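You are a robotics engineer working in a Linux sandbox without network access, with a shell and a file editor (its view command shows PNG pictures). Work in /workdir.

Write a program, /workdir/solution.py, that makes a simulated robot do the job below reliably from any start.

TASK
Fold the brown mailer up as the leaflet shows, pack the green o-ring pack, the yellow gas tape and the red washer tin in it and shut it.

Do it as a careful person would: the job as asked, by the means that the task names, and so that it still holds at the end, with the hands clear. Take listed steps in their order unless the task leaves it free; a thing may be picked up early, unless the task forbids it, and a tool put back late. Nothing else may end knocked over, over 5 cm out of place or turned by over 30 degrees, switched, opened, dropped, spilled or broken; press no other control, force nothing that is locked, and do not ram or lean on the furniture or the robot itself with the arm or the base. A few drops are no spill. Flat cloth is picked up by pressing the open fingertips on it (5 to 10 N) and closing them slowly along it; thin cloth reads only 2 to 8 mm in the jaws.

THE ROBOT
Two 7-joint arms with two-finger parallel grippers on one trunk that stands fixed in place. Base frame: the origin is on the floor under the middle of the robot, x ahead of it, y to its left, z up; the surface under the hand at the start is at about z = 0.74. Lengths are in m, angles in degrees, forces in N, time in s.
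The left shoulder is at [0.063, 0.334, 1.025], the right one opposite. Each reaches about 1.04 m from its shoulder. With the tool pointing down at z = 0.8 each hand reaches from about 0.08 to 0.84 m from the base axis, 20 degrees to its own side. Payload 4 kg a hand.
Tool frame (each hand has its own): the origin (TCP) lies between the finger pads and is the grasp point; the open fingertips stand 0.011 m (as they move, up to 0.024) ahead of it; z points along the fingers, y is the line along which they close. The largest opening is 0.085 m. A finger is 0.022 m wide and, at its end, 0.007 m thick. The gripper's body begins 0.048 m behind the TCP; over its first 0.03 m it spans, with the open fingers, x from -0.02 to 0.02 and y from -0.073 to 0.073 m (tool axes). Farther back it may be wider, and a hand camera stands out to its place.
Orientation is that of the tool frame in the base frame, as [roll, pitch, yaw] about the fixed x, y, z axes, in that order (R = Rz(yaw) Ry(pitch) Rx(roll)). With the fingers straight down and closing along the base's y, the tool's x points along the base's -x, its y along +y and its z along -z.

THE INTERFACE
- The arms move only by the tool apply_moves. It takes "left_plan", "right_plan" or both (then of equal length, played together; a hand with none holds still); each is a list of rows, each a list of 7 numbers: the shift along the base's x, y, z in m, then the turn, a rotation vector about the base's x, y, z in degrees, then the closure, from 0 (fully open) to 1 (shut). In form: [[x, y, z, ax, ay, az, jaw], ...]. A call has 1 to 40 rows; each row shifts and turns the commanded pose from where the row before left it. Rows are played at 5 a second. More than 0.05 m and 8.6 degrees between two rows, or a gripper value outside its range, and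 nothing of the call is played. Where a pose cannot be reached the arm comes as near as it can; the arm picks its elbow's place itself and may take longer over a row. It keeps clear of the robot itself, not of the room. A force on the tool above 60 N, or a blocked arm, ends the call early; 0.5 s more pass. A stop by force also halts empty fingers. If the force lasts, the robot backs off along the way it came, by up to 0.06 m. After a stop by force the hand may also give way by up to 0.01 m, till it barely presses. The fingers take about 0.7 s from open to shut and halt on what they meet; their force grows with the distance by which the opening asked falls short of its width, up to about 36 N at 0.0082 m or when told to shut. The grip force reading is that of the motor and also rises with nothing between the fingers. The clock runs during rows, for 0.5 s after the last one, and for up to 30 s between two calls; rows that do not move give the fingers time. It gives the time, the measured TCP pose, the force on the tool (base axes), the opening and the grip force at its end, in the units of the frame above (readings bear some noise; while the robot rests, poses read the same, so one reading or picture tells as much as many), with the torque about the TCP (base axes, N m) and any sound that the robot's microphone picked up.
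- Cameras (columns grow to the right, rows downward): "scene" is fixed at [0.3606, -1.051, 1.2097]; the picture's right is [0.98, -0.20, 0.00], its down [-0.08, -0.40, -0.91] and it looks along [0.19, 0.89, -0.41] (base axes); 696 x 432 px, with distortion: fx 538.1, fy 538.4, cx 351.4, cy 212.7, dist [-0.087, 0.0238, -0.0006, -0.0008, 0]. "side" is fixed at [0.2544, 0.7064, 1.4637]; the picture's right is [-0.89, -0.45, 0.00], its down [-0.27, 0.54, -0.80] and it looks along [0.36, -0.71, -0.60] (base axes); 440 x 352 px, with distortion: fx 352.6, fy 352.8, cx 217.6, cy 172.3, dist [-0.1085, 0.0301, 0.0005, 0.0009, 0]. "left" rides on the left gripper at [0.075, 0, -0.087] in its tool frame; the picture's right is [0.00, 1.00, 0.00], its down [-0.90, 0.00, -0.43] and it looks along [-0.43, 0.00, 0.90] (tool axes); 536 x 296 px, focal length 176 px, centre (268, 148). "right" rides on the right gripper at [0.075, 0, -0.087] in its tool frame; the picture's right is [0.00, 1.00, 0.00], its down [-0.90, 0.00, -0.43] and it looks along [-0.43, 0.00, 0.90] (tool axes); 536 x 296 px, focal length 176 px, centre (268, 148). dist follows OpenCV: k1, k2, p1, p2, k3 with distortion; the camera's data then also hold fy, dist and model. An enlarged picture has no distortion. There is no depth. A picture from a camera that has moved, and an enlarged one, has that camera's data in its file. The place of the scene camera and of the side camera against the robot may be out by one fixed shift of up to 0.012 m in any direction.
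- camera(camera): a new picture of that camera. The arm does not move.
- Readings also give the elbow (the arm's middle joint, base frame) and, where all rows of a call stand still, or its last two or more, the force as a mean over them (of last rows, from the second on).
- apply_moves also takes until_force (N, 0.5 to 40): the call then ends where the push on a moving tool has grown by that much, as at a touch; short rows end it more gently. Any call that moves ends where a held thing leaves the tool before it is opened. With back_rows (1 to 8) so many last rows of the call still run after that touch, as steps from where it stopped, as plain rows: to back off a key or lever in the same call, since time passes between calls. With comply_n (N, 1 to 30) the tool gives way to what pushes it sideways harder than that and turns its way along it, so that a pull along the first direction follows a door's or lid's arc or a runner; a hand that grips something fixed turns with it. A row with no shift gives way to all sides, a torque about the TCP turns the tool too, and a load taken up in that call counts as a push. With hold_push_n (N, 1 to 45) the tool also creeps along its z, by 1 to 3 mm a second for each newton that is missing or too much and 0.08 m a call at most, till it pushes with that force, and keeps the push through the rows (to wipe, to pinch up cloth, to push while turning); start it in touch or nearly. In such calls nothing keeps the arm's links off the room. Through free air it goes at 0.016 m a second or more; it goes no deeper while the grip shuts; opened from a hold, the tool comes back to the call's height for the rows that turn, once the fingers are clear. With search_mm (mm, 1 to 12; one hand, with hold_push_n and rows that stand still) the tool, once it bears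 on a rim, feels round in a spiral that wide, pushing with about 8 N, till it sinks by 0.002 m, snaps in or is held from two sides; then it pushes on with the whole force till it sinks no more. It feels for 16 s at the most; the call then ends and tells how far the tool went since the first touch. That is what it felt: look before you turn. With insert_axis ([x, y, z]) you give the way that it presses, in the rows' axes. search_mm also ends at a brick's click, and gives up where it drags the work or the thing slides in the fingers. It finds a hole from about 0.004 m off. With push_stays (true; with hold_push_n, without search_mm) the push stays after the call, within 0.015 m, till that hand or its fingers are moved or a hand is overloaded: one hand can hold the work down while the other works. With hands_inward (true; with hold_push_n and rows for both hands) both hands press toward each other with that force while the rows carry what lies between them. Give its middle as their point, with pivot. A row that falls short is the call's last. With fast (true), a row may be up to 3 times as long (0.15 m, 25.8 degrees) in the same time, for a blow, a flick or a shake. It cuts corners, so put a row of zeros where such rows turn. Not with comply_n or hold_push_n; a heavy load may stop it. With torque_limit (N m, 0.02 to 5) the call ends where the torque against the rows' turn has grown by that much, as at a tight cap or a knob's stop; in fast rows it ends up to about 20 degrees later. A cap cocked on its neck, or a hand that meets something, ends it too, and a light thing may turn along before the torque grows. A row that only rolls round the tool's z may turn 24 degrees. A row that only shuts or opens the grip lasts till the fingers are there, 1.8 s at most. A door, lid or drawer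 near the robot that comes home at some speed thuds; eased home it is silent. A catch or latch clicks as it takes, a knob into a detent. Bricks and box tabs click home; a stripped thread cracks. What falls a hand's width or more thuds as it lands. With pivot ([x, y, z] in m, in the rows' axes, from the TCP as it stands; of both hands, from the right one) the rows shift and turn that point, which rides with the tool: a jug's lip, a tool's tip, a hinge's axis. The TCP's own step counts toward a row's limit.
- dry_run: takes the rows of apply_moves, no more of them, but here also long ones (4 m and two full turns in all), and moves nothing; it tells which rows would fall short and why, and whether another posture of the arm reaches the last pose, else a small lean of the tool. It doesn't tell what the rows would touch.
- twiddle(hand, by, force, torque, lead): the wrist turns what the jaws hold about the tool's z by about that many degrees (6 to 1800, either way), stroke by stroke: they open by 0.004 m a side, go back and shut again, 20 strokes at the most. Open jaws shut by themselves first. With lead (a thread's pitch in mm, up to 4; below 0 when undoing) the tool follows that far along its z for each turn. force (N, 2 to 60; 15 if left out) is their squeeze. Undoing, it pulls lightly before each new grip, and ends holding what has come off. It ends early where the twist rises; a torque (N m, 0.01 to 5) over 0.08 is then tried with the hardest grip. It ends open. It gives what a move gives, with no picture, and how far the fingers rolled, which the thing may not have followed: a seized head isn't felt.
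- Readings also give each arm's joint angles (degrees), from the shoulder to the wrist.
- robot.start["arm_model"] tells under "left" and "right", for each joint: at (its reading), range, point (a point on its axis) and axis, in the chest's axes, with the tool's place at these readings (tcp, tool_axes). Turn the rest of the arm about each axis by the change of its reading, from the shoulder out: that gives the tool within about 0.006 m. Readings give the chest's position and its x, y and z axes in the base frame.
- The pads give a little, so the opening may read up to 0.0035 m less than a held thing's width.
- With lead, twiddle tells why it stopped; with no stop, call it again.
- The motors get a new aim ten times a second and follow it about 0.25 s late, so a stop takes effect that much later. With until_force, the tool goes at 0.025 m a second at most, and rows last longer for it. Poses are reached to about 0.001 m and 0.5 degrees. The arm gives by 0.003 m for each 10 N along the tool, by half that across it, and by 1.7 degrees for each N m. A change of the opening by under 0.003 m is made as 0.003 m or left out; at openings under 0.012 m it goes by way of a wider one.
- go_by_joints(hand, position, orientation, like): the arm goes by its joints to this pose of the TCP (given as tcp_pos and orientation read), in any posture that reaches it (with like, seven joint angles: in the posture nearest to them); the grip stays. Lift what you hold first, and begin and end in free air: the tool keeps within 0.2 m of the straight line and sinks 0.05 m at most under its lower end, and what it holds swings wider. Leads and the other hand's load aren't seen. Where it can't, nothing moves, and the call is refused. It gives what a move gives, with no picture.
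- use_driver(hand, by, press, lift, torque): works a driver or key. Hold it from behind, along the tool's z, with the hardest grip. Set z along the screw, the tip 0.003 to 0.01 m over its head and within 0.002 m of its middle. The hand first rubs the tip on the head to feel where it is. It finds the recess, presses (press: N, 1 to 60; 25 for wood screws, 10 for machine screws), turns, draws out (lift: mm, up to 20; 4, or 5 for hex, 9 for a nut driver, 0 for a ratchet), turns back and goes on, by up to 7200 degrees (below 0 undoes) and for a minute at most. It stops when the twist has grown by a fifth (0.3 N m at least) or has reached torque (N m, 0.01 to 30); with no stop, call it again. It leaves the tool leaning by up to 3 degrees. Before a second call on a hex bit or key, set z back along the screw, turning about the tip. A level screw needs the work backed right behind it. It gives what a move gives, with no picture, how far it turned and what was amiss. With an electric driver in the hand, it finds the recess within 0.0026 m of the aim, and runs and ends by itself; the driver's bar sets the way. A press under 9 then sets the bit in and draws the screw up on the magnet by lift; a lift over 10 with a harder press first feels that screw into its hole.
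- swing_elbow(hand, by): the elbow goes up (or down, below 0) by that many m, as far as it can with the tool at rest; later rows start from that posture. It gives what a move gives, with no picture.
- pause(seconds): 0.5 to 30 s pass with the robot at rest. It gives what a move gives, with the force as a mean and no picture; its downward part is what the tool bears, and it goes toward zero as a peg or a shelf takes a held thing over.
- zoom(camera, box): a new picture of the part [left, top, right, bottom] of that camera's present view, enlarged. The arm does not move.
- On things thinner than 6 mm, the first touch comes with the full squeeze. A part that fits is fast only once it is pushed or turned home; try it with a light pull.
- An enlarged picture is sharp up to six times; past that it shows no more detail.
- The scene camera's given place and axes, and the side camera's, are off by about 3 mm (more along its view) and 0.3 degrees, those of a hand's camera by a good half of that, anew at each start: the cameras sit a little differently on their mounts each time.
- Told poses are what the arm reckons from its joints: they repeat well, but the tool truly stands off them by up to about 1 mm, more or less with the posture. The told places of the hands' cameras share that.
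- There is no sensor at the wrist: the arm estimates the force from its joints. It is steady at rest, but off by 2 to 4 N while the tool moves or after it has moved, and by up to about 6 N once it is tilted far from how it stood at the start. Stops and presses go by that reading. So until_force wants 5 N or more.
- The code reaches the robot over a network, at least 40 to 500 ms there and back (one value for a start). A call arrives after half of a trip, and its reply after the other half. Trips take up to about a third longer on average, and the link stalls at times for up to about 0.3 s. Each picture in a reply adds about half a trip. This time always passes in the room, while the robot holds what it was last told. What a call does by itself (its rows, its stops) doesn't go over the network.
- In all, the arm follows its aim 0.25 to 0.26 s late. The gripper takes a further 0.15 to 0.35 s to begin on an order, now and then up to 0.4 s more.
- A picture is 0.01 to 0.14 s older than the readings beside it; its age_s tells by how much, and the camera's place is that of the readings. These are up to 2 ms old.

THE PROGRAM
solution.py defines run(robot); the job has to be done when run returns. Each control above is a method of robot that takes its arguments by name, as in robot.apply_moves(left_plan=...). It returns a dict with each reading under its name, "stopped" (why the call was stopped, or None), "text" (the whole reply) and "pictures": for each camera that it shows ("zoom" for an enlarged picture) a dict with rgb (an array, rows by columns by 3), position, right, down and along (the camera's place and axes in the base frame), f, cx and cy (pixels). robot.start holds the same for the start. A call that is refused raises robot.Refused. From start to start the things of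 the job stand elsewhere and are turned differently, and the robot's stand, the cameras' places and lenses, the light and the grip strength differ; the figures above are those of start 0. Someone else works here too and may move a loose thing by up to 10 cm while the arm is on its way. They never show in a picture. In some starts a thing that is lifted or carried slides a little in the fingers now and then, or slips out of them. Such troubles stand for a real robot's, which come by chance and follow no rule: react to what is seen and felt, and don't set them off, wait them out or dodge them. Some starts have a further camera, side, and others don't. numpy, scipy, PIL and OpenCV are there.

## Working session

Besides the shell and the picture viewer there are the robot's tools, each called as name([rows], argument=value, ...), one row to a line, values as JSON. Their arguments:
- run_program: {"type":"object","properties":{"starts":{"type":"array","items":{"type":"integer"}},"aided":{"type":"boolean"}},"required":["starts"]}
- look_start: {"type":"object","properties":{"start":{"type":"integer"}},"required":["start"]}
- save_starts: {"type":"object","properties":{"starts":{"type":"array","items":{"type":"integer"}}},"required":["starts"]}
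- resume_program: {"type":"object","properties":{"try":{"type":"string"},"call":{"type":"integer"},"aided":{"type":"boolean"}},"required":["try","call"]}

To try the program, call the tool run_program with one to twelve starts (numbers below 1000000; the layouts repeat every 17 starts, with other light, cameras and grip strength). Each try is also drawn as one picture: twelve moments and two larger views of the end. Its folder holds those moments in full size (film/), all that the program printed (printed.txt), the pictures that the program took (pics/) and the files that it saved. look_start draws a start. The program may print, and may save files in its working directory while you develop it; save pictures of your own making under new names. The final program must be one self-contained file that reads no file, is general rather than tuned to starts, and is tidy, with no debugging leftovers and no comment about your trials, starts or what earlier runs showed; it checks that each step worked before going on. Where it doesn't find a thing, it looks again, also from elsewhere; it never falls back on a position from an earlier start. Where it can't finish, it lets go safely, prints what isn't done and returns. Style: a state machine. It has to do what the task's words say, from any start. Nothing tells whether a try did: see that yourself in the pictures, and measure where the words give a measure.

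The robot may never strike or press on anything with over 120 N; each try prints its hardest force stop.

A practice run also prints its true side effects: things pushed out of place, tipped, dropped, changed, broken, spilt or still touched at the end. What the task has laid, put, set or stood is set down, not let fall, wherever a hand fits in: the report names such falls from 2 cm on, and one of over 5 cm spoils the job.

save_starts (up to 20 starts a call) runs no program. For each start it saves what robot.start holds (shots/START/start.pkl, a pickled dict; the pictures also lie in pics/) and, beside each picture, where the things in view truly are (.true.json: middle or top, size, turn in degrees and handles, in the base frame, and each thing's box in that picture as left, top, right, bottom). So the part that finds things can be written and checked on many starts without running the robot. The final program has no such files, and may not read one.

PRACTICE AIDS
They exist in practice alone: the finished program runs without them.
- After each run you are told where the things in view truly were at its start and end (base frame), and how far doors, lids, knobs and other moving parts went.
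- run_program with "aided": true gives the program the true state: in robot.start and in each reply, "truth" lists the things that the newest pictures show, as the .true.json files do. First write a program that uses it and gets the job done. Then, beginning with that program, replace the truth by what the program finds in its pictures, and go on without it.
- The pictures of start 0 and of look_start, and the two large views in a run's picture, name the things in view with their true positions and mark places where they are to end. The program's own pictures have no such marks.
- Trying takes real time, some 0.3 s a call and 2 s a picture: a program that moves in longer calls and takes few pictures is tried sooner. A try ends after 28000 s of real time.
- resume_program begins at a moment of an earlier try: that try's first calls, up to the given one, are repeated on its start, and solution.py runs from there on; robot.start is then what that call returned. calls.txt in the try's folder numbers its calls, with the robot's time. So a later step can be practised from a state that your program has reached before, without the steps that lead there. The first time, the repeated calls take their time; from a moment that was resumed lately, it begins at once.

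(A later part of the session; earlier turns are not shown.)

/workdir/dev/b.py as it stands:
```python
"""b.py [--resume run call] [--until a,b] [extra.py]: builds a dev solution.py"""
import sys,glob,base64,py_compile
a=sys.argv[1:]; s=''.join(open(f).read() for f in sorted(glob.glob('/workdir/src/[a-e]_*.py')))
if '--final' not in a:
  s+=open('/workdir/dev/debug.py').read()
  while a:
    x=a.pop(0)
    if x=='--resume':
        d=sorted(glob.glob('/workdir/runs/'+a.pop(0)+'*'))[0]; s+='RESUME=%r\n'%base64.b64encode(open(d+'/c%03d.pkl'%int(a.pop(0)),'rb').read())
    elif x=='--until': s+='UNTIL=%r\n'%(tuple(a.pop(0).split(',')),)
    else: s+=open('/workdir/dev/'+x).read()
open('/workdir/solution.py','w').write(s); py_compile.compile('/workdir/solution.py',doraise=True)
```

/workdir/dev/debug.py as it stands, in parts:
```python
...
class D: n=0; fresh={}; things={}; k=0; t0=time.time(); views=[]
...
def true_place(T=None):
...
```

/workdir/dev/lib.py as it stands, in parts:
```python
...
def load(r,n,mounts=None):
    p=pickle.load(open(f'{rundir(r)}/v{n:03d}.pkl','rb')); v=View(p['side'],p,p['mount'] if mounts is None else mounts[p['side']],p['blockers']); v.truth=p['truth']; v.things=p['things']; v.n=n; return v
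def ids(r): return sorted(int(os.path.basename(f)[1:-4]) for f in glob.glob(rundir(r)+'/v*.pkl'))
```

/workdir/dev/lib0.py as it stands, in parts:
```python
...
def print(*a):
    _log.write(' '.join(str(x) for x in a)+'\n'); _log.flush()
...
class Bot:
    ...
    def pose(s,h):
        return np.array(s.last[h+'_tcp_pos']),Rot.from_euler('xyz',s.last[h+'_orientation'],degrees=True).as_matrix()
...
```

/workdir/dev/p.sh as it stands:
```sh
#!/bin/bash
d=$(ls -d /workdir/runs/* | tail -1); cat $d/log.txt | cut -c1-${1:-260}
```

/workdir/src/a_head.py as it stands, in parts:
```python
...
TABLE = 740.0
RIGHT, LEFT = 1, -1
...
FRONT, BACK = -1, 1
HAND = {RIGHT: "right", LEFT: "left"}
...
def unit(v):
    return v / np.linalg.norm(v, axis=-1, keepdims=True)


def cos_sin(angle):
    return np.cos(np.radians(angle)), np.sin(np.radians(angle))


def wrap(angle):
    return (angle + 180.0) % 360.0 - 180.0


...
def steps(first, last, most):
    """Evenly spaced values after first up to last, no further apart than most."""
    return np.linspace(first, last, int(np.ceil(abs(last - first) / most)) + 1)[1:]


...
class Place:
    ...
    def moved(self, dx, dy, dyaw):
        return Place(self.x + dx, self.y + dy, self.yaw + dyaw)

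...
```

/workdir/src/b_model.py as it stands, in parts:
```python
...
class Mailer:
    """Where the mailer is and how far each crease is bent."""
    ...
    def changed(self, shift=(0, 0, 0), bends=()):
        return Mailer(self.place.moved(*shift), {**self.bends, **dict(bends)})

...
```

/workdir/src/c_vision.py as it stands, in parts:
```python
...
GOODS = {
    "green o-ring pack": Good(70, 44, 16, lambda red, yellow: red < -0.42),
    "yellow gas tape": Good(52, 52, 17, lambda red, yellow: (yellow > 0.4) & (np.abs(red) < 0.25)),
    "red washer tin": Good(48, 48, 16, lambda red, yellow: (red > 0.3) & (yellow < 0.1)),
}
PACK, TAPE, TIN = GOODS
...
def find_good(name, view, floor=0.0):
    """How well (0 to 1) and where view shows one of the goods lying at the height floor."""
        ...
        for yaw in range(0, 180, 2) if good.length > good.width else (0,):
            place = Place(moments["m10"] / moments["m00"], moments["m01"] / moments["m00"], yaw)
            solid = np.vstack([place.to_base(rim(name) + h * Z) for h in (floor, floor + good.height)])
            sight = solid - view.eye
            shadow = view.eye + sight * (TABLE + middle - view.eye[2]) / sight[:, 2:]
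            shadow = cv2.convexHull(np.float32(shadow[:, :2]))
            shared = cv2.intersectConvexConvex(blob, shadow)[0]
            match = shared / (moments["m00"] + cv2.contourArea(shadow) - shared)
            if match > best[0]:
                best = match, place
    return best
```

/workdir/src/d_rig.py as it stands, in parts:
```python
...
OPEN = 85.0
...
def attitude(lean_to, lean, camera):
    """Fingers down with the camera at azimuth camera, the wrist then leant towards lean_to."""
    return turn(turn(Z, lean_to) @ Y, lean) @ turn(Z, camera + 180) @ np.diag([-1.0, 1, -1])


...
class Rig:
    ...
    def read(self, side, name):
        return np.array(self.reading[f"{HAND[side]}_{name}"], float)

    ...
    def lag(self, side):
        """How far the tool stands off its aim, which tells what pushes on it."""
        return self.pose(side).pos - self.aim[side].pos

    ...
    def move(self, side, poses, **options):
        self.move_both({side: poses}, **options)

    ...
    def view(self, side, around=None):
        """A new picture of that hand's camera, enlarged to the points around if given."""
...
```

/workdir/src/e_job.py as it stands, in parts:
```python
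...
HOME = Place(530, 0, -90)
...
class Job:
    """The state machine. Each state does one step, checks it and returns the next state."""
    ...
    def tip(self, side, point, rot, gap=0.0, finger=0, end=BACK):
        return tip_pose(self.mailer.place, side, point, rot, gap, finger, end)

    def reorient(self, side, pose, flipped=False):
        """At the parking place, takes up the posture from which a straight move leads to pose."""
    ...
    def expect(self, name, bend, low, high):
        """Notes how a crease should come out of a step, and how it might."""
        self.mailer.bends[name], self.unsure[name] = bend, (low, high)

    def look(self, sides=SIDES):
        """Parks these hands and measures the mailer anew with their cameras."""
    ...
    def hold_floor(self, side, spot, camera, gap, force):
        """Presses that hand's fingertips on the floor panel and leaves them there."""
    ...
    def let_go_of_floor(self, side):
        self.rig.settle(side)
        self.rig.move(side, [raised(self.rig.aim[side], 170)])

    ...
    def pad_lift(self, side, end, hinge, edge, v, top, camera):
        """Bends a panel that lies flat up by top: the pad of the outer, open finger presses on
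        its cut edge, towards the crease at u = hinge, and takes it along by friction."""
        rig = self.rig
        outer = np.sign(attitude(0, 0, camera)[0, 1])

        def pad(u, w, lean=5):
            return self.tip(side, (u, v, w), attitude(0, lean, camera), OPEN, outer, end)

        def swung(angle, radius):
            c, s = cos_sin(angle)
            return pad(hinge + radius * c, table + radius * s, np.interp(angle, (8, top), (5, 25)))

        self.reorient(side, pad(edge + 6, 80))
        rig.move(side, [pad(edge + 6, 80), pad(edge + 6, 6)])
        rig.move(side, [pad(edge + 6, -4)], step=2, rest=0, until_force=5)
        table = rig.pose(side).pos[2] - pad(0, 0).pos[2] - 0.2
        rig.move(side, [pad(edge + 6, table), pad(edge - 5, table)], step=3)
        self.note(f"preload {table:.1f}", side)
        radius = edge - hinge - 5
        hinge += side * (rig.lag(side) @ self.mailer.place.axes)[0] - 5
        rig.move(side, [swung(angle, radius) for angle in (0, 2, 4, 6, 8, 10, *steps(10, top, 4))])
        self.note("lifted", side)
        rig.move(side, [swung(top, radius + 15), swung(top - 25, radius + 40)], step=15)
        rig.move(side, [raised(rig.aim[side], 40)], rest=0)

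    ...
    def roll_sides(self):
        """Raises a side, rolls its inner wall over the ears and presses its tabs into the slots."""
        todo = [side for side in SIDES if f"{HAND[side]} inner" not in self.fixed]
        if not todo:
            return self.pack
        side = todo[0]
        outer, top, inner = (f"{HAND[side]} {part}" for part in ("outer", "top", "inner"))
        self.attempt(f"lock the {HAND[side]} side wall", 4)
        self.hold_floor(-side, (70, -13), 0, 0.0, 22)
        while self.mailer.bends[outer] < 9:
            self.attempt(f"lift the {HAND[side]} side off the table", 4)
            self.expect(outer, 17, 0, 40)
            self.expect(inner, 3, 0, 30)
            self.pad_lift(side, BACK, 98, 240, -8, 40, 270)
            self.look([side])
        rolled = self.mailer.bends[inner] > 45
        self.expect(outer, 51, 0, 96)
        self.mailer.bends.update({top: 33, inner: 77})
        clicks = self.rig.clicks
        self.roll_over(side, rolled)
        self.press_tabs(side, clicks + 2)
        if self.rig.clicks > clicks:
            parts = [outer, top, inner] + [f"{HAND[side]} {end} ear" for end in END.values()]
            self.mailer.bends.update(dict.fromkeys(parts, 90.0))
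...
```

View /tmp/v.png

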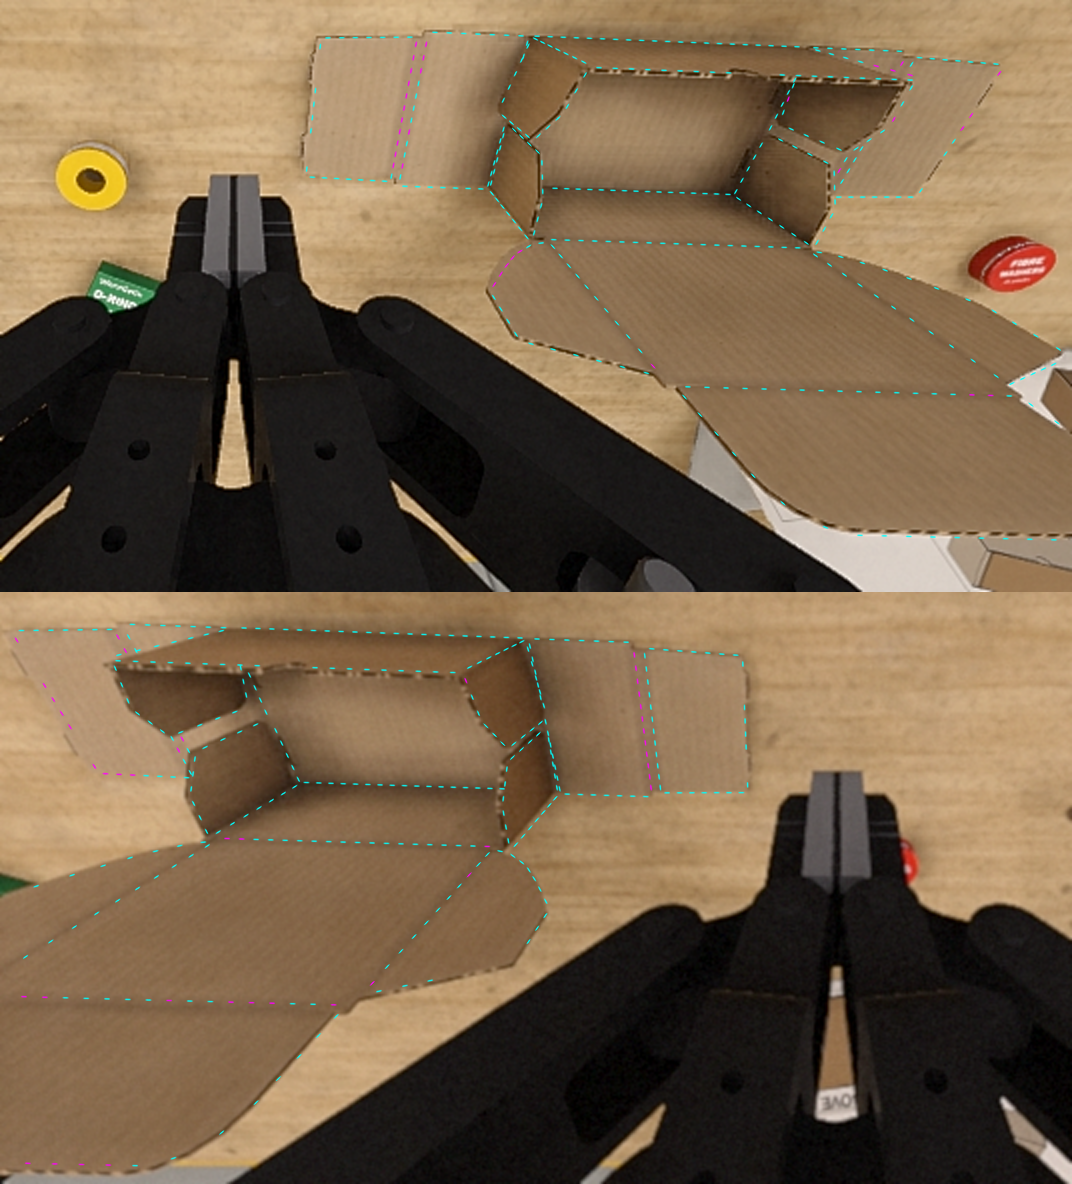

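```bash
cd /workdir; python3 - <<'E'
p='src/e_job.py'; s=open(p).read()
s=s.replace('''        hinge += side * (rig.lag(side) @ self.mailer.place.axes)[0] - 5
''','''        along = side * self.mailer.place.axes[:, 0]
        self.mailer = self.mailer.changed((rig.lag(side) @ along - 5) * along)
''')
s=s.replace('''        while self.mailer.bends[outer] < 9:''','''        while self.mailer.bends[outer] < 7:''')
s=s.replace('''            self.pad_lift(side, BACK, 98, 240, -8, 40, 270)
            self.look([side])
''','''            self.pad_lift(side, BACK, 98, 240, -8, 58, 270)
            felt = self.mailer.place
            self.look([side])
            self.mailer.place = felt
''')
s=s.replace("self.expect(outer, 17, 0, 40)","self.expect(outer, 15, 0, 40)")
open(p,'w').write(s)
E
python3 dev/b.py --resume 046 221
```

```text
(no output)
```

resume_program(try="046_start1", call=221, aided=true)

```text
start 1: the program ran to its end; ended at 1155 s after 246 calls; force stops 0; side effects: none; picture: runs/048_start1/film.png
truly, at the start (base frame, m): brown mailer middle [0.564, -0.061, 0.741], turned -89.0 degrees; green o-ring pack middle [0.703, -0.289, 0.748], turned 65.0 degrees; brown mailer inside top [0.568, -0.061, 0.743], turned -89.0 degrees; yellow gas tape middle [0.573, -0.407, 0.748], turned -91.0 degrees; red washer tin middle [0.624, 0.303, 0.748], turned 99.0 degrees; brown mailer left front ear middle [0.469, 0.058, 0.741], turned to -0.0 degrees (shut 90.0, open 0.0); brown mailer left outer wall middle [0.561, 0.072, 0.741], turned to -0.0 degrees (shut 90.0, open 0.0); brown mailer left wall top middle [0.56, 0.11, 0.741], turned to 0.0 degrees (shut 90.0, open 0.0); brown mailer left inner wall middle [0.559, 0.147,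 0.741], turned to 0.0 degrees (shut 90.0, open 0.0); brown mailer front wall middle [0.47, -0.063, 0.741], turned to 0.0 degrees (shut 90.0, open 0.0); brown mailer right inner wall middle [0.568, -0.269, 0.741], turned to 0.0 degrees (shut 90.0, open 0.0); brown mailer right front ear middle [0.474, -0.184, 0.741], turned to -0.0 degrees (shut 90.0, open 0.0); brown mailer right wall top middle [0.568, -0.232, 0.741], turned to 0.0 degrees (shut 90.0, open 0.0); brown mailer right outer wall middle [0.567, -0.194, 0.741], turned to -0.0 degrees (shut 90.0, open 0.0); brown mailer left back ear middle [0.653, 0.062, 0.741], turned to 0.0 degrees (shut 90.0, open 0.0); brown mailer back wall middle [0.657, -0.059, 0.741], turned to -0.0 degrees (shut 90.0, open 0.0)
truly, at the end (base frame, m): brown mailer middle [0.546, -0.001, 0.741], turned -88.0 degrees; green o-ring pack middle [0.519, -0.001, 0.751], turned 93.0 degrees; brown mailer inside top [0.55, -0.001, 0.743], turned -88.0 degrees; yellow gas tape middle [0.57, -0.047, 0.751], turned -73.0 degrees; red washer tin middle [0.567, 0.024, 0.751], turned 81.0 degrees; brown mailer left wall top middle [0.543, 0.094, 0.811], turned to 86.7 degrees (shut 90.0, open 0.0); brown mailer right wall top middle [0.549, -0.096, 0.811], turned to 87.3 degrees (shut 90.0, open 0.0); brown mailer right front ear middle [0.516, -0.097, 0.775], turned to 89.5 degrees (shut 90.0, open 0.0); brown mailer left front ear middle [0.51, 0.093, 0.775], turned to 89.5 degrees (shut 90.0, open 0.0); brown mailer left outer wall middle [0.543, 0.098, 0.776], turned to 89.6 degrees (shut 90.0, open 0.0); brown mailer right outer wall middle [0.55, -0.099, 0.776], turned to 89.6 degrees (shut 90.0, open 0.0); brown mailer left inner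 wall middle [0.543, 0.09, 0.777], turned to 92.7 degrees (shut 90.0, open 0.0); brown mailer right inner wall middle [0.549, -0.092, 0.777], turned to 92.1 degrees (shut 90.0, open 0.0); brown mailer left lid wing middle [0.545, 0.08, 0.783], turned to 103.2 degrees (shut 90.0, open 0.0); brown mailer right lid wing middle [0.55, -0.083, 0.783], turned to 100.9 degrees (shut 90.0, open 0.0); brown mailer left back ear middle [0.575, 0.095, 0.774], turned to 89.5 degrees (shut 90.0, open 0.0)
truly, parts that move: brown mailer left front ear turns from 90 (shut) to 0 (open) degrees: -0 at the start, -60.8 to 163.8 on the way, 89.5 at the end; brown mailer left outer wall turns from 90 (shut) to 0 (open) degrees: -0 at the start, -0 to 90.3 on the way, 89.6 at the end; brown mailer left wall top turns from 90 (shut) to 0 (open) degrees: 0 at the start, -1.1 to 98.1 on the way, 86.7 at the end; brown mailer left inner wall turns from 90 (shut) to 0 (open) degrees: 0 at the start, -1.1 to 100.1 on the way, 92.7 at the end; brown mailer front wall turns from 90 (shut) to 0 (open) degrees: 0 at the start, 0 to 157.8 on the way, 89.3 at the end; brown mailer right inner wall turns from 90 (shut) to 0 (open) degrees: 0 at the start, 0 to 108.9 on the way, 92.1 at the end; brown mailer right front ear turns from 90 (shut) to 0 (open) degrees: -0 at the start, -63.6 to 157.9 on the way, 89.5 at the end; brown mailer right wall top turns from 90 (shut) to 0 (open) degrees: 0 at the start, 0 to 97.8 on the way, 87.3 at the end
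```

```bash
cd /workdir; dev/p.sh 200
```

```text
#227 look 0.82 at=[-0. -7. -3.] err=[-0.5 -2.3 -0.1]
#229 hold L lag=[0. 0. 0.] F=[-4 -6 22] g=0.0 err=[-0.7 -2.1 -0.2] fw=88 rbe=86
#233 preload 0.6 R lag=[ 3.6 1.1 -0.2] F=[ 5 -3 1] g=85.3
#234 lifted R lag=[0.3 0.8 0.1] F=[ 2 -1 -1] g=85.3 ro=50 rt=9 ri=8
#239 look 0.81 at=[ 0. -8. -3.] err=[-0.8 -2.6 -0.2] ro=16/? ri=5/?
#243 raised R lag=[1.6 0. 1.4] F=[7 1 0] g=85.3 ro=90 rt=39 ri=11
#245 over R lag=[0. 0.5 0.3] F=[ 2 -1 1] g=0.0 rfe=90 rbe=90 rt=64
#247 level R lag=[0. 0.2 0.7] F=[ 1 -2 3] g=47.2 ro=87 rt=91 ri=32
#248 down R lag=[0.2 1. 0.5] F=[-2 -2 1] g=39.6 rt=98 ri=48
#249 low R lag=[-1.4 0.3 1.4] F=[-3 0 0] g=16.4 err=[-2.3 0.5 -0.4] rt=73 ri=100
#250 palm 5 R lag=[-1.7 1.3 8.8] F=[-3 -4 14] g=16.8 err=[-2.3 0.7 -0.4]
#251 shut R lag=[1.8 1.3 8.7] F=[ 0 -3 17] g=9.2 err=[-2.5 0.7 -0.3] rt=71 ri=109
#252 eased R lag=[1.9 1. 9. ] F=[ 0 -1 0] g=15.2 err=[-2.5 0.7 -0.3] rt=77 ri=103
#253 apply_moves ['heard: click, click']
#253 palm 2 R lag=[0.8 1.5 9.4] F=[-1 -1 18] g=15.2 err=[-2.5 0.7 -0.3] rt=87 ri=93
#254 shut R lag=[2. 1. 8.9] F=[ 1 -4 18] g=9.2 err=[-2.5 0.7 -0.3]
#255 eased R lag=[2.6 1.6 9.7] F=[1 0 0] g=15.2 err=[-2.3 0.9 -0. ]
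#267 look 0.78 at=[ 1. -9. -4.] err=[-0.5 -2.8 -0.5] rfe=98/90! ro=89/90
#267 roll_sides -> roll_sides t=693 at=[ 1. -9. -4.] err=[-0.5 -2.8 -0.5]
#271 look 0.77 at=[ 1. -10. -4.] err=[-0.5 -3.4 -0.3]
#273 hold R lag=[0. 0. 0.] F=[ 4 -8 24] g=0.0 err=[-0.5 -3.1 -0.4]
#277 preload 0.6 L lag=[-8.2 0.8 -0.3] F=[-10 3 2] g=85.6 err=[-0.6 -3.2 -0.3]
#278 lifted L lag=[-0.6 -0.3 -0. ] F=[0 2 0] g=85.3
#283 look 0.75 at=[ 1. -9. -3.] err=[-0.5 -2.8 -0. ] lo=4/? li=-4/?
#287 preload 0.9 L lag=[-5.4 1.2 -0.5] F=[-7 1 0] g=85.3
#288 lifted L lag=[0.1 0.6 0.1] F=[0 1 0] g=85.3
#294 look 0.80 at=[ 1. -10. -3.] err=[-0.4 -3.3 0.1] lo=3/? li=1/?
#298 preload 0.3 L lag=[-4.9 1.5 0. ] F=[-6 2 2] g=85.3 li=0
#299 lifted L lag=[-0.1 0.6 -0.4] F=[-1 1 -1] g=85.3 lo=49 lt=10 li=8
#304 look 0.80 at=[ 2. -10. -3.] err=[-0.7 -3.9 -0.1] lo=17/? li=-8/?
#308 raised L lag=[-1.9 1.3 0.4] F=[-4 1 2] g=85.3 lt=40 li=11
#310 over L lag=[-0.3 0.8 0.6] F=[-1 2 1] g=0.0 lfe=90 lo=90 lt=64
#312 level L lag=[-0.2 0.1 0. ] F=[2 0 2] g=46.7 lbe=89 lo=88 lt=94 li=29
#313 down L lag=[-0.4 0.2 0.3] F=[1 1 1] g=38.4 lt=98 li=49
#314 apply_moves ['stopped in row 13 (left hand): the held thing left the tool; the commanded pose is now the measured one']
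#315 low L lag=[-0.3 -0.2 0. ] F=[1 2 1] g=14.9 err=[-2.1 -1. -0.5] lt=80 li=100
#316 apply_moves ['heard: click, click']
#316 palm 5 L lag=[ 0.4 -0.6 6.4] F=[ 5 1 17] g=14.9 err=[-2.1 -1. -0.5] lt=86 li=93
#317 shut L lag=[-1.9 -0.7 6.3] F=[ 5 3 16] g=9.2 err=[-2.1 -1. -0.5]
#318 eased L lag=[-2.2 -0.8 6.7] F=[2 1 0] g=15.2
#330 look 0.85 at=[ 2. -7. -3.] err=[-0.7 -1.9 -0.2] lfe=100/90! lo=89/90 lt=97/87!
#330 roll_sides -> roll_sides t=869 at=[ 2. -7. -3.] err=[-0.7 -1.9 -0.2]
#330 roll_sides -> pack t=869 at=[ 2. -7. -3.] err=[-0.7 -1.9 -0.2]
#338 green o-ring pack 0.89
#340 green o-ring pack 0.87
#343 gripped R lag=[-0.1 0.4 0.9] F=[ 1 -3 3] g=68.8
#344 carried R lag=[0.2 0.2 0.2] F=[ 1 -2 -1] g=68.8
#345 carried R lag=[ 0.3 0.3 -0.2] F=[ 1 -2 1] g=68.8
#346 carried R lag=[0.3 1.1 0.5] F=[ 1 -2 0] g=68.8
#347 in hand 0.84 [ 0.7 -29.6 0. ] R lag=[0.3 1.1 0.5] F=[ 1 -2 0] g=68.8 true:gre[ 2. -29. 110.] yel[399. 61. 8.] red[-351. 102. 8.]
#348 carried R lag=[ 0.4 1.1 -0. ] F=[-1 -2 0] g=68.8
#349 carried R lag=[0.3 1.2 0.4] F=[ 1 -2 0] g=68.8
#351 set down R lag=[ 0.1 -0. 0. ] F=[-1 -2 1] g=77.5 true:gre[ 2. -22. 11.] yel[399. 61. 8.] red[-351. 102. 8.]
#353 in box 0.83 [ 0.7 -20.7 0. ] R lag=[-0. -0.4 0.7] F=[-1 -3 -1] g=77.5 true:gre[ 2. -22. 11.] yel[399. 61. 8.] red[-351. 102. 8.]
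#359 look 0.86 at=[ 2. -7. -3.] err=[-0.7 -1.8 -0.4] lt=90/87
#359 pack -> pack t=911 at=[ 2. -7. -3.] err=[-0.7 -1.8 -0.4]
#368 yellow gas tape 0.86
#370 yellow gas tape 0.85
#373 gripped R lag=[ 0.2 0.3 -0.1] F=[-1 0 0] g=50.8
#374 carried R lag=[ 0.1 0.1 -0.5] F=[ 0 -2 0] g=50.8
#375 carried R lag=[-0.2 -0.5 -0.6] F=[ 1 -2 0] g=50.8
#376 carried R lag=[ 0.3 -0. -0.9] F=[ 0 -2 0] g=50.8
#377 in hand 0.82 [ 20.9 -23.1 0. ] R lag=[ 0.3 -0. -0.9] F=[ 0 -2 0] g=50.8 true:gre[ 2. -22. 11.] yel[ 22. -26. 111.] red[-351. 102. 8.]
#378 carried R lag=[ 0.1 0.3 -0.7] F=[ 0 -2 0] g=50.8
#379 carried R lag=[-0.1 0.3 -0.5] F=[-1 -1 0] g=50.8
#381 set down R lag=[0. 0. 1.8] F=[ 1 -2 -1] g=59.2 true:gre[ 2. -22. 11.] yel[22. 26. 11.] red[-351. 102. 8.]
#383 in box 0.86 [20.5 31.3 0. ] R lag=[0.4 0. 0.3] F=[-1 -3 0] g=59.2 true:gre[ 2. -22. 11.] yel[22. 26. 11.] red[-351. 102. 8.]
#385 pushed R lag=[-0.3 0.7 0. ] F=[ 0 -2 -1] g=0.0 true:gre[ 2. -22. 11.] yel[47. 25. 11.] red[-351. 102. 8.]
#392 look 0.87 at=[ 2. -7. -3.] err=[-0.7 -1.9 -0.3] lt=90/87
#392 pack -> pack t=967 at=[ 2. -7. -3.] err=[-0.7 -1.9 -0.3]
#401 red washer tin 0.89
#403 red washer tin 0.87
#406 gripped L lag=[-0.3 -0.4 -0.2] F=[0 1 1] g=46.7
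#407 carried L lag=[-0.7 -0.2 0.2] F=[1 1 0] g=46.7
#408 carried L lag=[-0.4 -0.5 -0.1] F=[ 1 0 -1] g=46.7
#409 carried L lag=[-0.2 -0.9 -0.3] F=[1 1 0] g=46.7
#410 in hand 0.82 [-23.8 -20.1 0. ] L lag=[-0.2 -0.9 -0.3] F=[1 1 0] g=46.7 true:gre[ 2. -22. 11.] yel[47. 25. 11.] red[-21. -28. 111.]
#411 carried L lag=[-0.4 -0.5 0.2] F=[ 1 1 -1] g=46.7
#412 carried L lag=[ 0.2 -1.2 -0.6] F=[1 1 0] g=46.7
#414 set down L lag=[-0.5 -1.1 -0. ] F=[1 1 1] g=54.8 true:gre[ 2. -22. 11.] yel[47. 25. 11.] red[-20. 25. 11.]
#416 in box 0.85 [-22.1 30.1 0. ] L lag=[-0.1 -0.5 -0.6] F=[1 1 1] g=54.8 true:gre[ 2. -22. 11.] yel[47. 25. 11.] red[-20. 25. 11.]
#423 look 0.87 at=[ 2. -7. -3.] err=[-0.7 -1.8 -0.3] lt=90/87
#423 pack -> pack t=1016 at=[ 2. -7. -3.] err=[-0.7 -1.8 -0.3]
#423 pack -> shut_lid t=1016 at=[ 2. -7. -3.] err=[-0.7 -1.8 -0.3]
#428 held R lag=[ 0. -0.6 0.1] F=[ 1 -1 0] g=2.7 err=[-0.6 -2.6 0. ]
#432 swept L lag=[ 0.9 -0.9 -0. ] F=[-2 1 1] g=85.3 err=[-1.6 -2.5 0.5] lw=151
#433 clamped L lag=[ 1.3 -0.2 -0.3] F=[1 0 0] g=8.0 err=[-1.6 -2.9 0.5] lw=172
#437 tuck flat R lag=[-0.7 -0.4 6.3] F=[ 1 -3 8] g=25.2 err=[-1.7 -0.8 -3.3] lid=2 tuck=145
#442 look 0.94 at=[ 7. -10. 1.] err=[-0.8 -2.7 0.2] lid=3/-0 tuck=79/82 lt=90/87
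#446 swept R lag=[-0.4 -0.6 0.4] F=[ 1 -2 -1] g=85.3 err=[ 1.3 -7.2 3.3] rw=153
#447 clamped R lag=[-0.4 -0.5 0.2] F=[ 1 -1 -1] g=7.2 rw=172
#448 lowered R lag=[-0.3 -1.1 3.3] F=[ 3 -3 5] g=7.2 L lag=[ 1.1 -1.1 3. ] F=[-1 2 5] g=8.0 lid=52
#449 released R lag=[-0.9 -0.1 0.7] F=[0 1 0] g=28.8
#452 tucked R lag=[-0.8 -2.1 0.3] F=[ 0 -6 1] g=54.8 err=[-4.9 -2.2 -0.5] tuck=115 rw=101
#453 apply_moves ['stopped in row 6 (right hand): the held thing left the tool; the commanded pose is now the measured one']
#454 released L lag=[-0.1 0.1 0.1] F=[0 1 0] g=28.8 err=[-10. -9.1 -3.5] tuck=111 lw=103
#455 22 R lag=[-1.6 1.2 2.8] F=[ 0 -1 3] g=52.8 err=[-13.3 -8.9 -2.2] lid=67 tuck=106
#456 eased R lag=[-1.8 1.2 3.1] F=[-2 2 1] g=85.3 err=[-11.1 -9.2 -1.5]
#458 pressed R lag=[-1.8 1.5 4.1] F=[ 1 -1 3] g=85.6 err=[-8.9 -9.2 -1.4] lid=91 tuck=88
#467 look 0.95 at=[16. -3. 2.] err=[-0.2 -2.2 0. ] lid=88/? rw=90/101! lt=90/87 lw=90/103!
#467 shut_lid -> END t=1154 at=[16. -3. 2.] err=[-0.2 -2.2 0. ] true:gre[ -1. -27. 11.] yel[47. 23. 11.] red[-24. 22. 11.]
```

```bash
cd /workdir; ls runs/048_start1 | tr '\n' ' ' | cut -c1-600; ls runs/048_start1/film | tr '\n' ' '; cp -r src /workdir/dev/src_048
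```

```text
c267.pkl c330.pkl c359.pkl c392.pkl c423.pkl calls.txt film film.png log.txt pics printed.txt solution.py v222.pkl v223.pkl v227.pkl v239.pkl v266.pkl v267.pkl v271.pkl v283.pkl v294.pkl v304.pkl v329.pkl v330.pkl v332.pkl v333.pkl v338.pkl v340.pkl v347.pkl v353.pkl v358.pkl v359.pkl v361.pkl v362.pkl v368.pkl v370.pkl v377.pkl v383.pkl v391.pkl v392.pkl v394.pkl v395.pkl v401.pkl v403.pkl v410.pkl v416.pkl v422.pkl v423.pkl v442.pkl v466.pkl v467.pkl 
00_0s.png 01_37s.png 02_62s.png 03_100s.png 04_175s.png 05_246s.png 06_321s.png 07_480s.png 08_679s.png 09_893s.png 10_990s.png 11_1155s.png 
```

View /workdir/runs/048_start1/film.png

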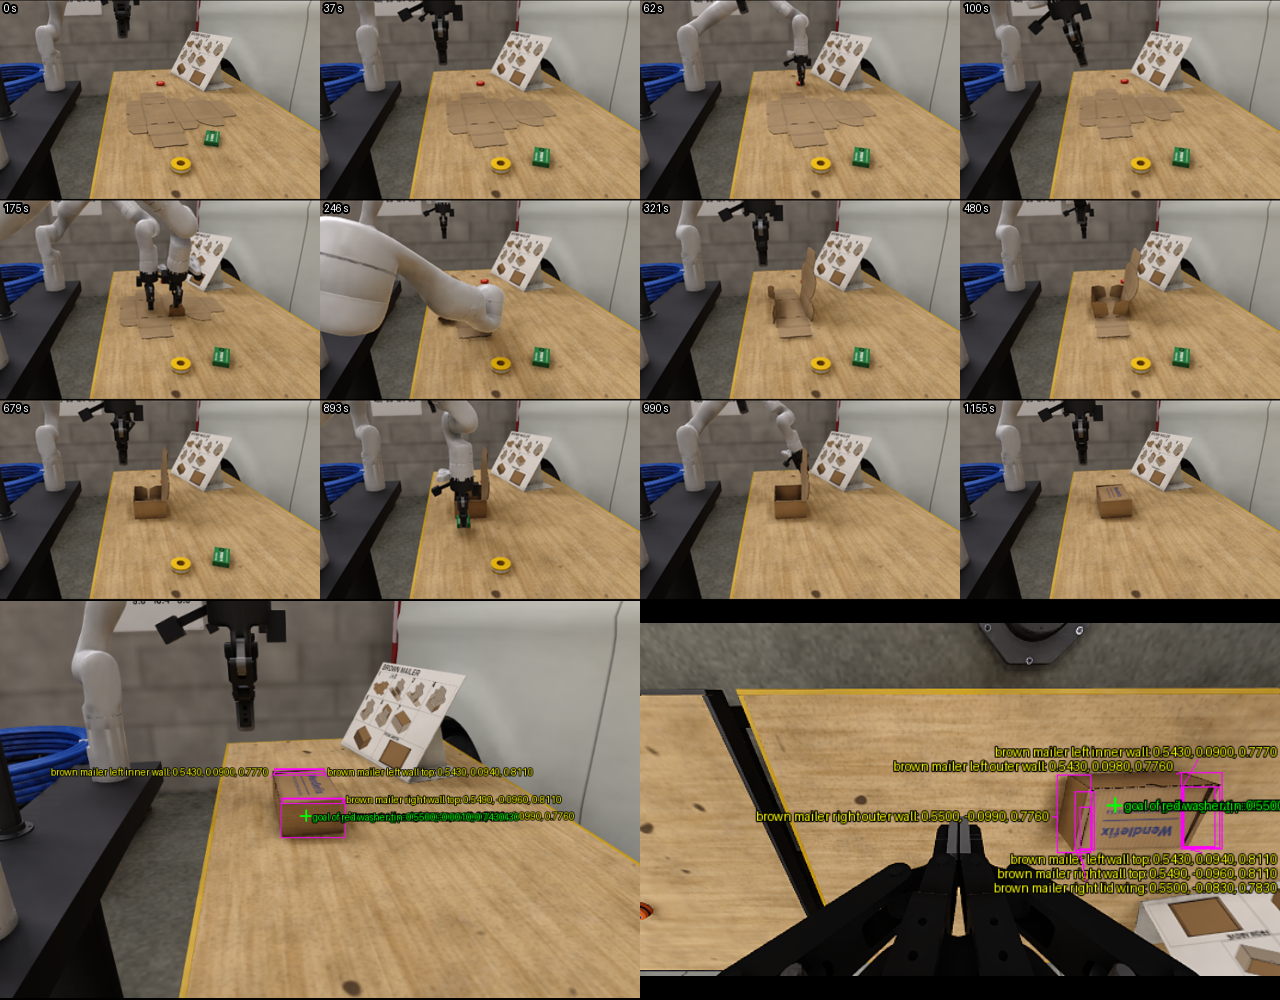

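```bash
cd /workdir; cat > dev/x2.py <<'E'

def experiment(self):
    rig=self.rig
    for side in (LEFT,RIGHT):
        self.hold_floor(-side, (70, -13), 0, 0.0, 22)
        outer=np.sign(attitude(0,0,270)[0,1]); hinge,edge=98,240
        def pad(u,w,lean=5,v=-8): return self.tip(side,(u,v,w),attitude(0,lean,270),OPEN,outer,BACK)
        self.reorient(side,pad(edge+6,80)); rig.move(side,[pad(edge+6,80)])
        for lean,pre,dz,rise,v in [(5,5,0,5,-8),(5,5,0,2,-8),(5,8,0,5,-8),(5,5,-0.8,5,-8),(2,5,0,5,-8),(12,5,0,5,-8),(5,3,0,5,-8),(5,5,0,5,0),(5,5,0,5,-8),(12,5,-0.8,2,-8),(-3,5,0,5,-8)][:11 if side==LEFT else 6]:
            self.mailer=Mailer(true_place(D.things),self.mailer.bends)
            rig.move(side,[pad(edge+6,6,lean,v)])
            rig.move(side,[pad(edge+6,-4,lean,v)],step=2,rest=0,until_force=5)
            table=rig.pose(side).pos[2]-pad(0,0,lean).pos[2]-0.2+dz
            rig.move(side,[pad(edge+6,table,lean,v),pad(edge-pre,table,lean,v)],step=3)
            o=f'{HAND[side]} lean={lean} pre={pre} dz={dz} rise={rise} v={v} table={table:.1f} lag={rig.lag(side)@HOME.axes}'
            r=edge-hinge-pre; last=0
            for top in (6,20):
                rig.move(side,[pad(hinge+r*c,table+r*s,lean,v) for c,s in zip(*cos_sin(steps(last,top,rise/2.4)))]); last=top
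                o+=' | '+','.join('%.0f'%D.fresh[HAND[side]+k]['now'] if HAND[side]+k in D.fresh else '?' for k in(' outer wall',' wall top',' inner wall'))+' lag %.1f'%(rig.lag(side)@HOME.axes)[0]
            print(o)
            rig.move(side,[pad(edge+25,45,lean,v)])
        rig.move(side,[pad(edge+25,120)]); self.let_go_of_floor(-side)
Job.roll_sides=experiment
E
python3 dev/b.py --resume 046 221 x2.py
```

```text
(no output)
```

resume_program(try="046_start1", call=221, aided=true)

```text
start 1: the program ran to its end; ended at 803 s after 128 calls; force stops 0; side effects: none; picture: runs/049_start1/film.png
truly, at the start (base frame, m): brown mailer middle [0.564, -0.061, 0.741], turned -89.0 degrees; green o-ring pack middle [0.703, -0.289, 0.748], turned 65.0 degrees; brown mailer inside top [0.568, -0.061, 0.743], turned -89.0 degrees; yellow gas tape middle [0.573, -0.407, 0.748], turned -91.0 degrees; red washer tin middle [0.624, 0.303, 0.748], turned 99.0 degrees; brown mailer left front ear middle [0.469, 0.058, 0.741], turned to -0.0 degrees (shut 90.0, open 0.0); brown mailer left outer wall middle [0.561, 0.072, 0.741], turned to -0.0 degrees (shut 90.0, open 0.0); brown mailer left wall top middle [0.56, 0.11, 0.741], turned to 0.0 degrees (shut 90.0, open 0.0); brown mailer left inner wall middle [0.559, 0.147, 0.741], turned to 0.0 degrees (shut 90.0, open 0.0); brown mailer front wall middle [0.47, -0.063, 0.741], turned to 0.0 degrees (shut 90.0, open 0.0); brown mailer right inner wall middle [0.568, -0.269, 0.741], turned to 0.0 degrees (shut 90.0, open 0.0); brown mailer right front ear middle [0.474, -0.184, 0.741], turned to -0.0 degrees (shut 90.0, open 0.0); brown mailer right wall top middle [0.568, -0.232, 0.741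], turned to 0.0 degrees (shut 90.0, open 0.0); brown mailer right outer wall middle [0.567, -0.194, 0.741], turned to -0.0 degrees (shut 90.0, open 0.0); brown mailer left back ear middle [0.653, 0.062, 0.741], turned to 0.0 degrees (shut 90.0, open 0.0); brown mailer back wall middle [0.657, -0.059, 0.741], turned to -0.0 degrees (shut 90.0, open 0.0)
truly, at the end (base frame, m): brown mailer middle [0.533, -0.004, 0.741], turned -93.0 degrees; green o-ring pack middle [0.694, -0.388, 0.748], turned 65.0 degrees; brown mailer inside top [0.537, -0.004, 0.743], turned -93.0 degrees; yellow gas tape middle [0.573, -0.407, 0.748], turned -91.0 degrees; red washer tin middle [0.653, 0.34, 0.748], turned 99.0 degrees; brown mailer left lid wing middle [0.6, 0.105, 0.868], turned to 0.0 degrees (shut 90.0, open 0.0); brown mailer tuck flap middle [0.596, -0.008, 0.956], turned to -0.0 degrees (shut 90.0, open 0.0); brown mailer lid middle [0.594, -0.008, 0.868], turned to -0.4 degrees (shut 90.0, open 0.0); brown mailer right lid wing middle [0.588, -0.12, 0.868], turned to -0.2 degrees (shut 90.0, open 0.0); brown mailer right inner wall middle [0.521, -0.212, 0.743], turned to -0.4 degrees (shut 90.0, open 0.0); brown mailer right wall top middle [0.523, -0.175, 0.742], turned to 1.5 degrees (shut 90.0, open 0.0); brown mailer left front ear middle [0.504, 0.095, 0.776], turned to 84.4 degrees (shut 90.0, open 0.0); brown mailer right outer wall middle [0.525, -0.137, 0.742], turned to 0.2 degrees (shut 90.0, open 0.0); brown mailer left back ear middle [0.571, 0.09, 0.775], turned to 86.2 degrees (shut 90.0, open 0.0); brown mailer right front ear middle [0.493, -0.1, 0.776], turned to 83.2 degrees (shut 90.0, open 0.0); brown mailer right back ear middle [0.56, -0.103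, 0.775], turned to 86.2 degrees (shut 90.0, open 0.0)
truly, parts that move: brown mailer left front ear turns from 90 (shut) to 0 (open) degrees: -0 at the start, -0 to 84.5 on the way, 84.4 at the end; brown mailer left outer wall turns from 90 (shut) to 0 (open) degrees: -0 at the start, -0 to 10.3 on the way, 0 at the end; brown mailer left wall top turns from 90 (shut) to 0 (open) degrees: 0 at the start, -0.2 to 16.7 on the way, 1.4 at the end; brown mailer left inner wall turns from 90 (shut) to 0 (open) degrees: 0 at the start, -0.9 to 15 on the way, -0.7 at the end; brown mailer front wall turns from 90 (shut) to 0 (open) degrees: 0 at the start, 0 to 90.4 on the way, 86.8 at the end; brown mailer right inner wall turns from 90 (shut) to 0 (open) degrees: 0 at the start, -0.5 to 14.8 on the way, -0.4 at the end; brown mailer right front ear turns from 90 (shut) to 0 (open) degrees: -0 at the start, -0 to 83.3 on the way, 83.2 at the end; brown mailer right wall top turns from 90 (shut) to 0 (open) degrees: 0 at the start, -0.4 to 16.6 on the way, 1.5 at the end
```

```bash
cd /workdir; dev/p.sh 200
```

```text
#227 look 0.77 at=[ 0. -8. -3.] err=[-0. -3. -0.2]
#229 hold R lag=[0. 0. 0.] F=[ 4 -8 21] g=0.0 err=[-0. -3. -0.2] fw=87 lbe=86
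left lean=5 pre=5 dz=0 rise=5 v=-8 table=-1.7 lag=[-5.1 1.3 1.9] | 0,4,4 lag -5.0 | 6,13,12 lag -3.0
left lean=5 pre=5 dz=0 rise=2 v=-8 table=0.8 lag=[-5. 0.7 -0.4] | 1,5,5 lag -4.6 | 8,12,12 lag -2.2
left lean=5 pre=8 dz=0 rise=5 v=-8 table=1.1 lag=[-8. 1.9 -0.8] | -0,6,6 lag -6.8 | 4,17,15 lag -3.1
left lean=5 pre=5 dz=-0.8 rise=5 v=-8 table=-0.2 lag=[-5.1 0.6 0.3] | -0,7,4 lag -4.4 | 7,14,11 lag -2.4
left lean=2 pre=5 dz=0 rise=5 v=-8 table=0.3 lag=[-5.1 0. 0. ] | -0,7,4 lag -4.7 | 7,14,11 lag -2.4
left lean=12 pre=5 dz=0 rise=5 v=-8 table=1.0 lag=[-4.7 1.1 0.2] | -0,7,4 lag -3.8 | 8,13,10 lag -2.5
left lean=5 pre=3 dz=0 rise=5 v=-8 table=0.9 lag=[-3.2 1. -0.5] | 2,6,3 lag -2.7 | 10,11,8 lag -1.0
left lean=5 pre=5 dz=0 rise=5 v=0 table=0.6 lag=[-5. 0.9 -0.4] | -0,8,5 lag -4.1 | 8,14,11 lag -2.3
left lean=5 pre=5 dz=0 rise=5 v=-8 table=0.5 lag=[-5. 0.5 -0.4] | 0,7,4 lag -4.4 | 9,12,9 lag -3.1
left lean=12 pre=5 dz=-0.8 rise=2 v=-8 table=0.3 lag=[-4.6 1.6 0.8] | 0,6,4 lag -4.1 | 8,13,10 lag -2.3
left lean=-3 pre=5 dz=0 rise=5 v=-8 table=6.4 lag=[-1. -1. -0.5] | -0,1,-1 lag -1.0 | -0,1,-1 lag -1.2
#307 look 0.83 at=[ 0. -7. -3.] err=[-1. -2.6 -0.2]
#309 hold L lag=[0. 0. 0.] F=[-4 -5 22] g=0.0 err=[-1.5 -2.4 -0.2]
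right lean=5 pre=5 dz=0 rise=5 v=-8 table=0.4 lag=[5.6 1.1 0. ] | 2,4,4 lag 5.2 | 9,12,11 lag 3.3
right lean=5 pre=5 dz=0 rise=2 v=-8 table=0.8 lag=[ 5.4 -0.3 -0.2] | 0,5,5 lag 4.7 | 8,12,11 lag 2.8
right lean=5 pre=8 dz=0 rise=5 v=-8 table=0.7 lag=[ 8. 0.4 -0.7] | -0,6,6 lag 6.8 | 5,17,15 lag 2.9
right lean=5 pre=5 dz=-0.8 rise=5 v=-8 table=-0.6 lag=[5.7 0.8 1.1] | 0,7,4 lag 5.2 | 7,14,11 lag 3.1
right lean=2 pre=5 dz=0 rise=5 v=-8 table=0.6 lag=[5.6 0.4 0. ] | -0,7,5 lag 5.0 | 8,14,11 lag 2.6
right lean=12 pre=5 dz=0 rise=5 v=-8 table=1.2 lag=[ 5.3 -0.3 -0.3] | 0,8,5 lag 4.6 | 8,14,11 lag 2.1
#349 experiment -> END t=803 at=[ 3. -4. -3.] err=[0.1 0.1 0.1] true:gre[374. 182. 8.] yel[400. 62. 8.] red[-350. 101. 8.]
```

```bash
cd /workdir; python3 - <<'E'
p='src/c_vision.py'; s=open(p).read()
s=s.replace('''            if match > best[0]:
                best = match, place
''','''            if match > best[0]:
                # The sides may be dark or of another colour, but the far edge is the top's.
                away = unit((place.origin - view.eye)[:2])
                best = match, place.moved(*(np.max(blob @ away) + 1 - np.max(shadow @ away)) * away, 0)
''')
open(p,'w').write(s)
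E
cat > dev/t5.py <<'E'
exec(open('/workdir/dev/lib.py').read())
for r in sys.argv[1:]:
  for i in ids(r):
    v=load(r,i); o=''
    for n in GOODS:
        if n not in v.truth: continue
        t=v.truth[n]; c=np.array(t['centre'])*1000; d=np.linalg.norm(c-v.eye)
        m,p=find_good(n,v,c[2]-TABLE-8)
        if m>0.55 and (d<300 or i%3==0):
            away=unit((c-v.eye)[:2]); e=p.origin[:2]-c[:2]
            o+=f' {n[:3]} d={d:.0f} m={m:.2f} far={e@away:.1f} lat={e@[away[1],-away[0]]:.1f}'+(f' yaw={wrap(2*(p.yaw-t["yaw"]))/2:.0f}' if n==PACK else '')
    if o: print(r,i,o)
E
python3 dev/t5.py 048 044_start11 | head -50
```

```text
048 222  yel d=428 m=0.86 far=0.4 lat=0.7 red d=789 m=0.75 far=-8.6 lat=-0.1
048 333  gre d=888 m=0.68 far=-2.2 lat=1.7 yaw=-31 yel d=856 m=0.64 far=0.2 lat=1.4 red d=587 m=0.86 far=-1.1 lat=-0.5
048 338  gre d=185 m=0.89 far=-3.2 lat=1.2 yaw=1 yel d=181 m=0.68 far=-0.5 lat=-4.0
048 340  gre d=151 m=0.87 far=-4.2 lat=1.7 yaw=-1
048 347  gre d=125 m=0.86 far=-4.0 lat=0.4 yaw=0
048 353  gre d=223 m=0.83 far=-4.4 lat=0.4 yaw=4
048 368  yel d=176 m=0.86 far=-1.0 lat=0.7
048 370  yel d=149 m=0.85 far=-2.7 lat=0.7
048 377  yel d=128 m=0.82 far=-5.0 lat=0.1
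048 383  gre d=191 m=0.86 far=-2.8 lat=0.7 yaw=2 yel d=210 m=0.86 far=0.5 lat=0.9
048 401  red d=179 m=0.89 far=-0.1 lat=0.6
048 403  red d=149 m=0.87 far=0.2 lat=0.9
048 410  yel d=244 m=0.83 far=2.5 lat=1.1 red d=127 m=0.83 far=1.0 lat=-1.5
048 416  gre d=192 m=0.73 far=-8.2 lat=-3.3 yaw=15 yel d=220 m=0.87 far=3.2 lat=1.3 red d=209 m=0.86 far=2.0 lat=0.3
048 423  gre d=492 m=0.67 far=0.2 lat=-4.7 yaw=17 yel d=537 m=0.80 far=4.6 lat=1.2 red d=497 m=0.87 far=3.4 lat=0.2
044_start11 11  gre d=191 m=0.89 far=-3.6 lat=2.2 yaw=1
044_start11 13  gre d=155 m=0.87 far=-3.0 lat=2.4 yaw=-1
044_start11 30  gre d=605 m=0.60 far=-11.9 lat=1.9 yaw=36 yel d=481 m=0.92 far=1.3 lat=-0.3 red d=801 m=0.82 far=-2.4 lat=1.2
044_start11 36  yel d=187 m=0.87 far=-1.2 lat=0.8
044_start11 38  yel d=154 m=0.86 far=-0.8 lat=1.2
044_start11 54  gre d=861 m=0.80 far=-3.4 lat=3.3 yaw=-4 red d=542 m=0.91 far=-1.1 lat=0.8
044_start11 60  red d=189 m=0.91 far=-0.8 lat=0.6
044_start11 62  red d=155 m=0.88 far=-2.1 lat=0.1
044_start11 78  gre d=604 m=0.59 far=-15.2 lat=2.6 yaw=46 yel d=507 m=0.86 far=0.8 lat=-0.4 red d=836 m=0.79 far=-3.3 lat=1.3
044_start11 108  gre d=602 m=0.59 far=-15.5 lat=2.2 yaw=46 yel d=505 m=0.86 far=0.2 lat=-0.2 red d=833 m=0.74 far=-3.4 lat=0.6
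044_start11 123  gre d=815 m=0.82 far=-3.3 lat=0.0 yaw=-6
```

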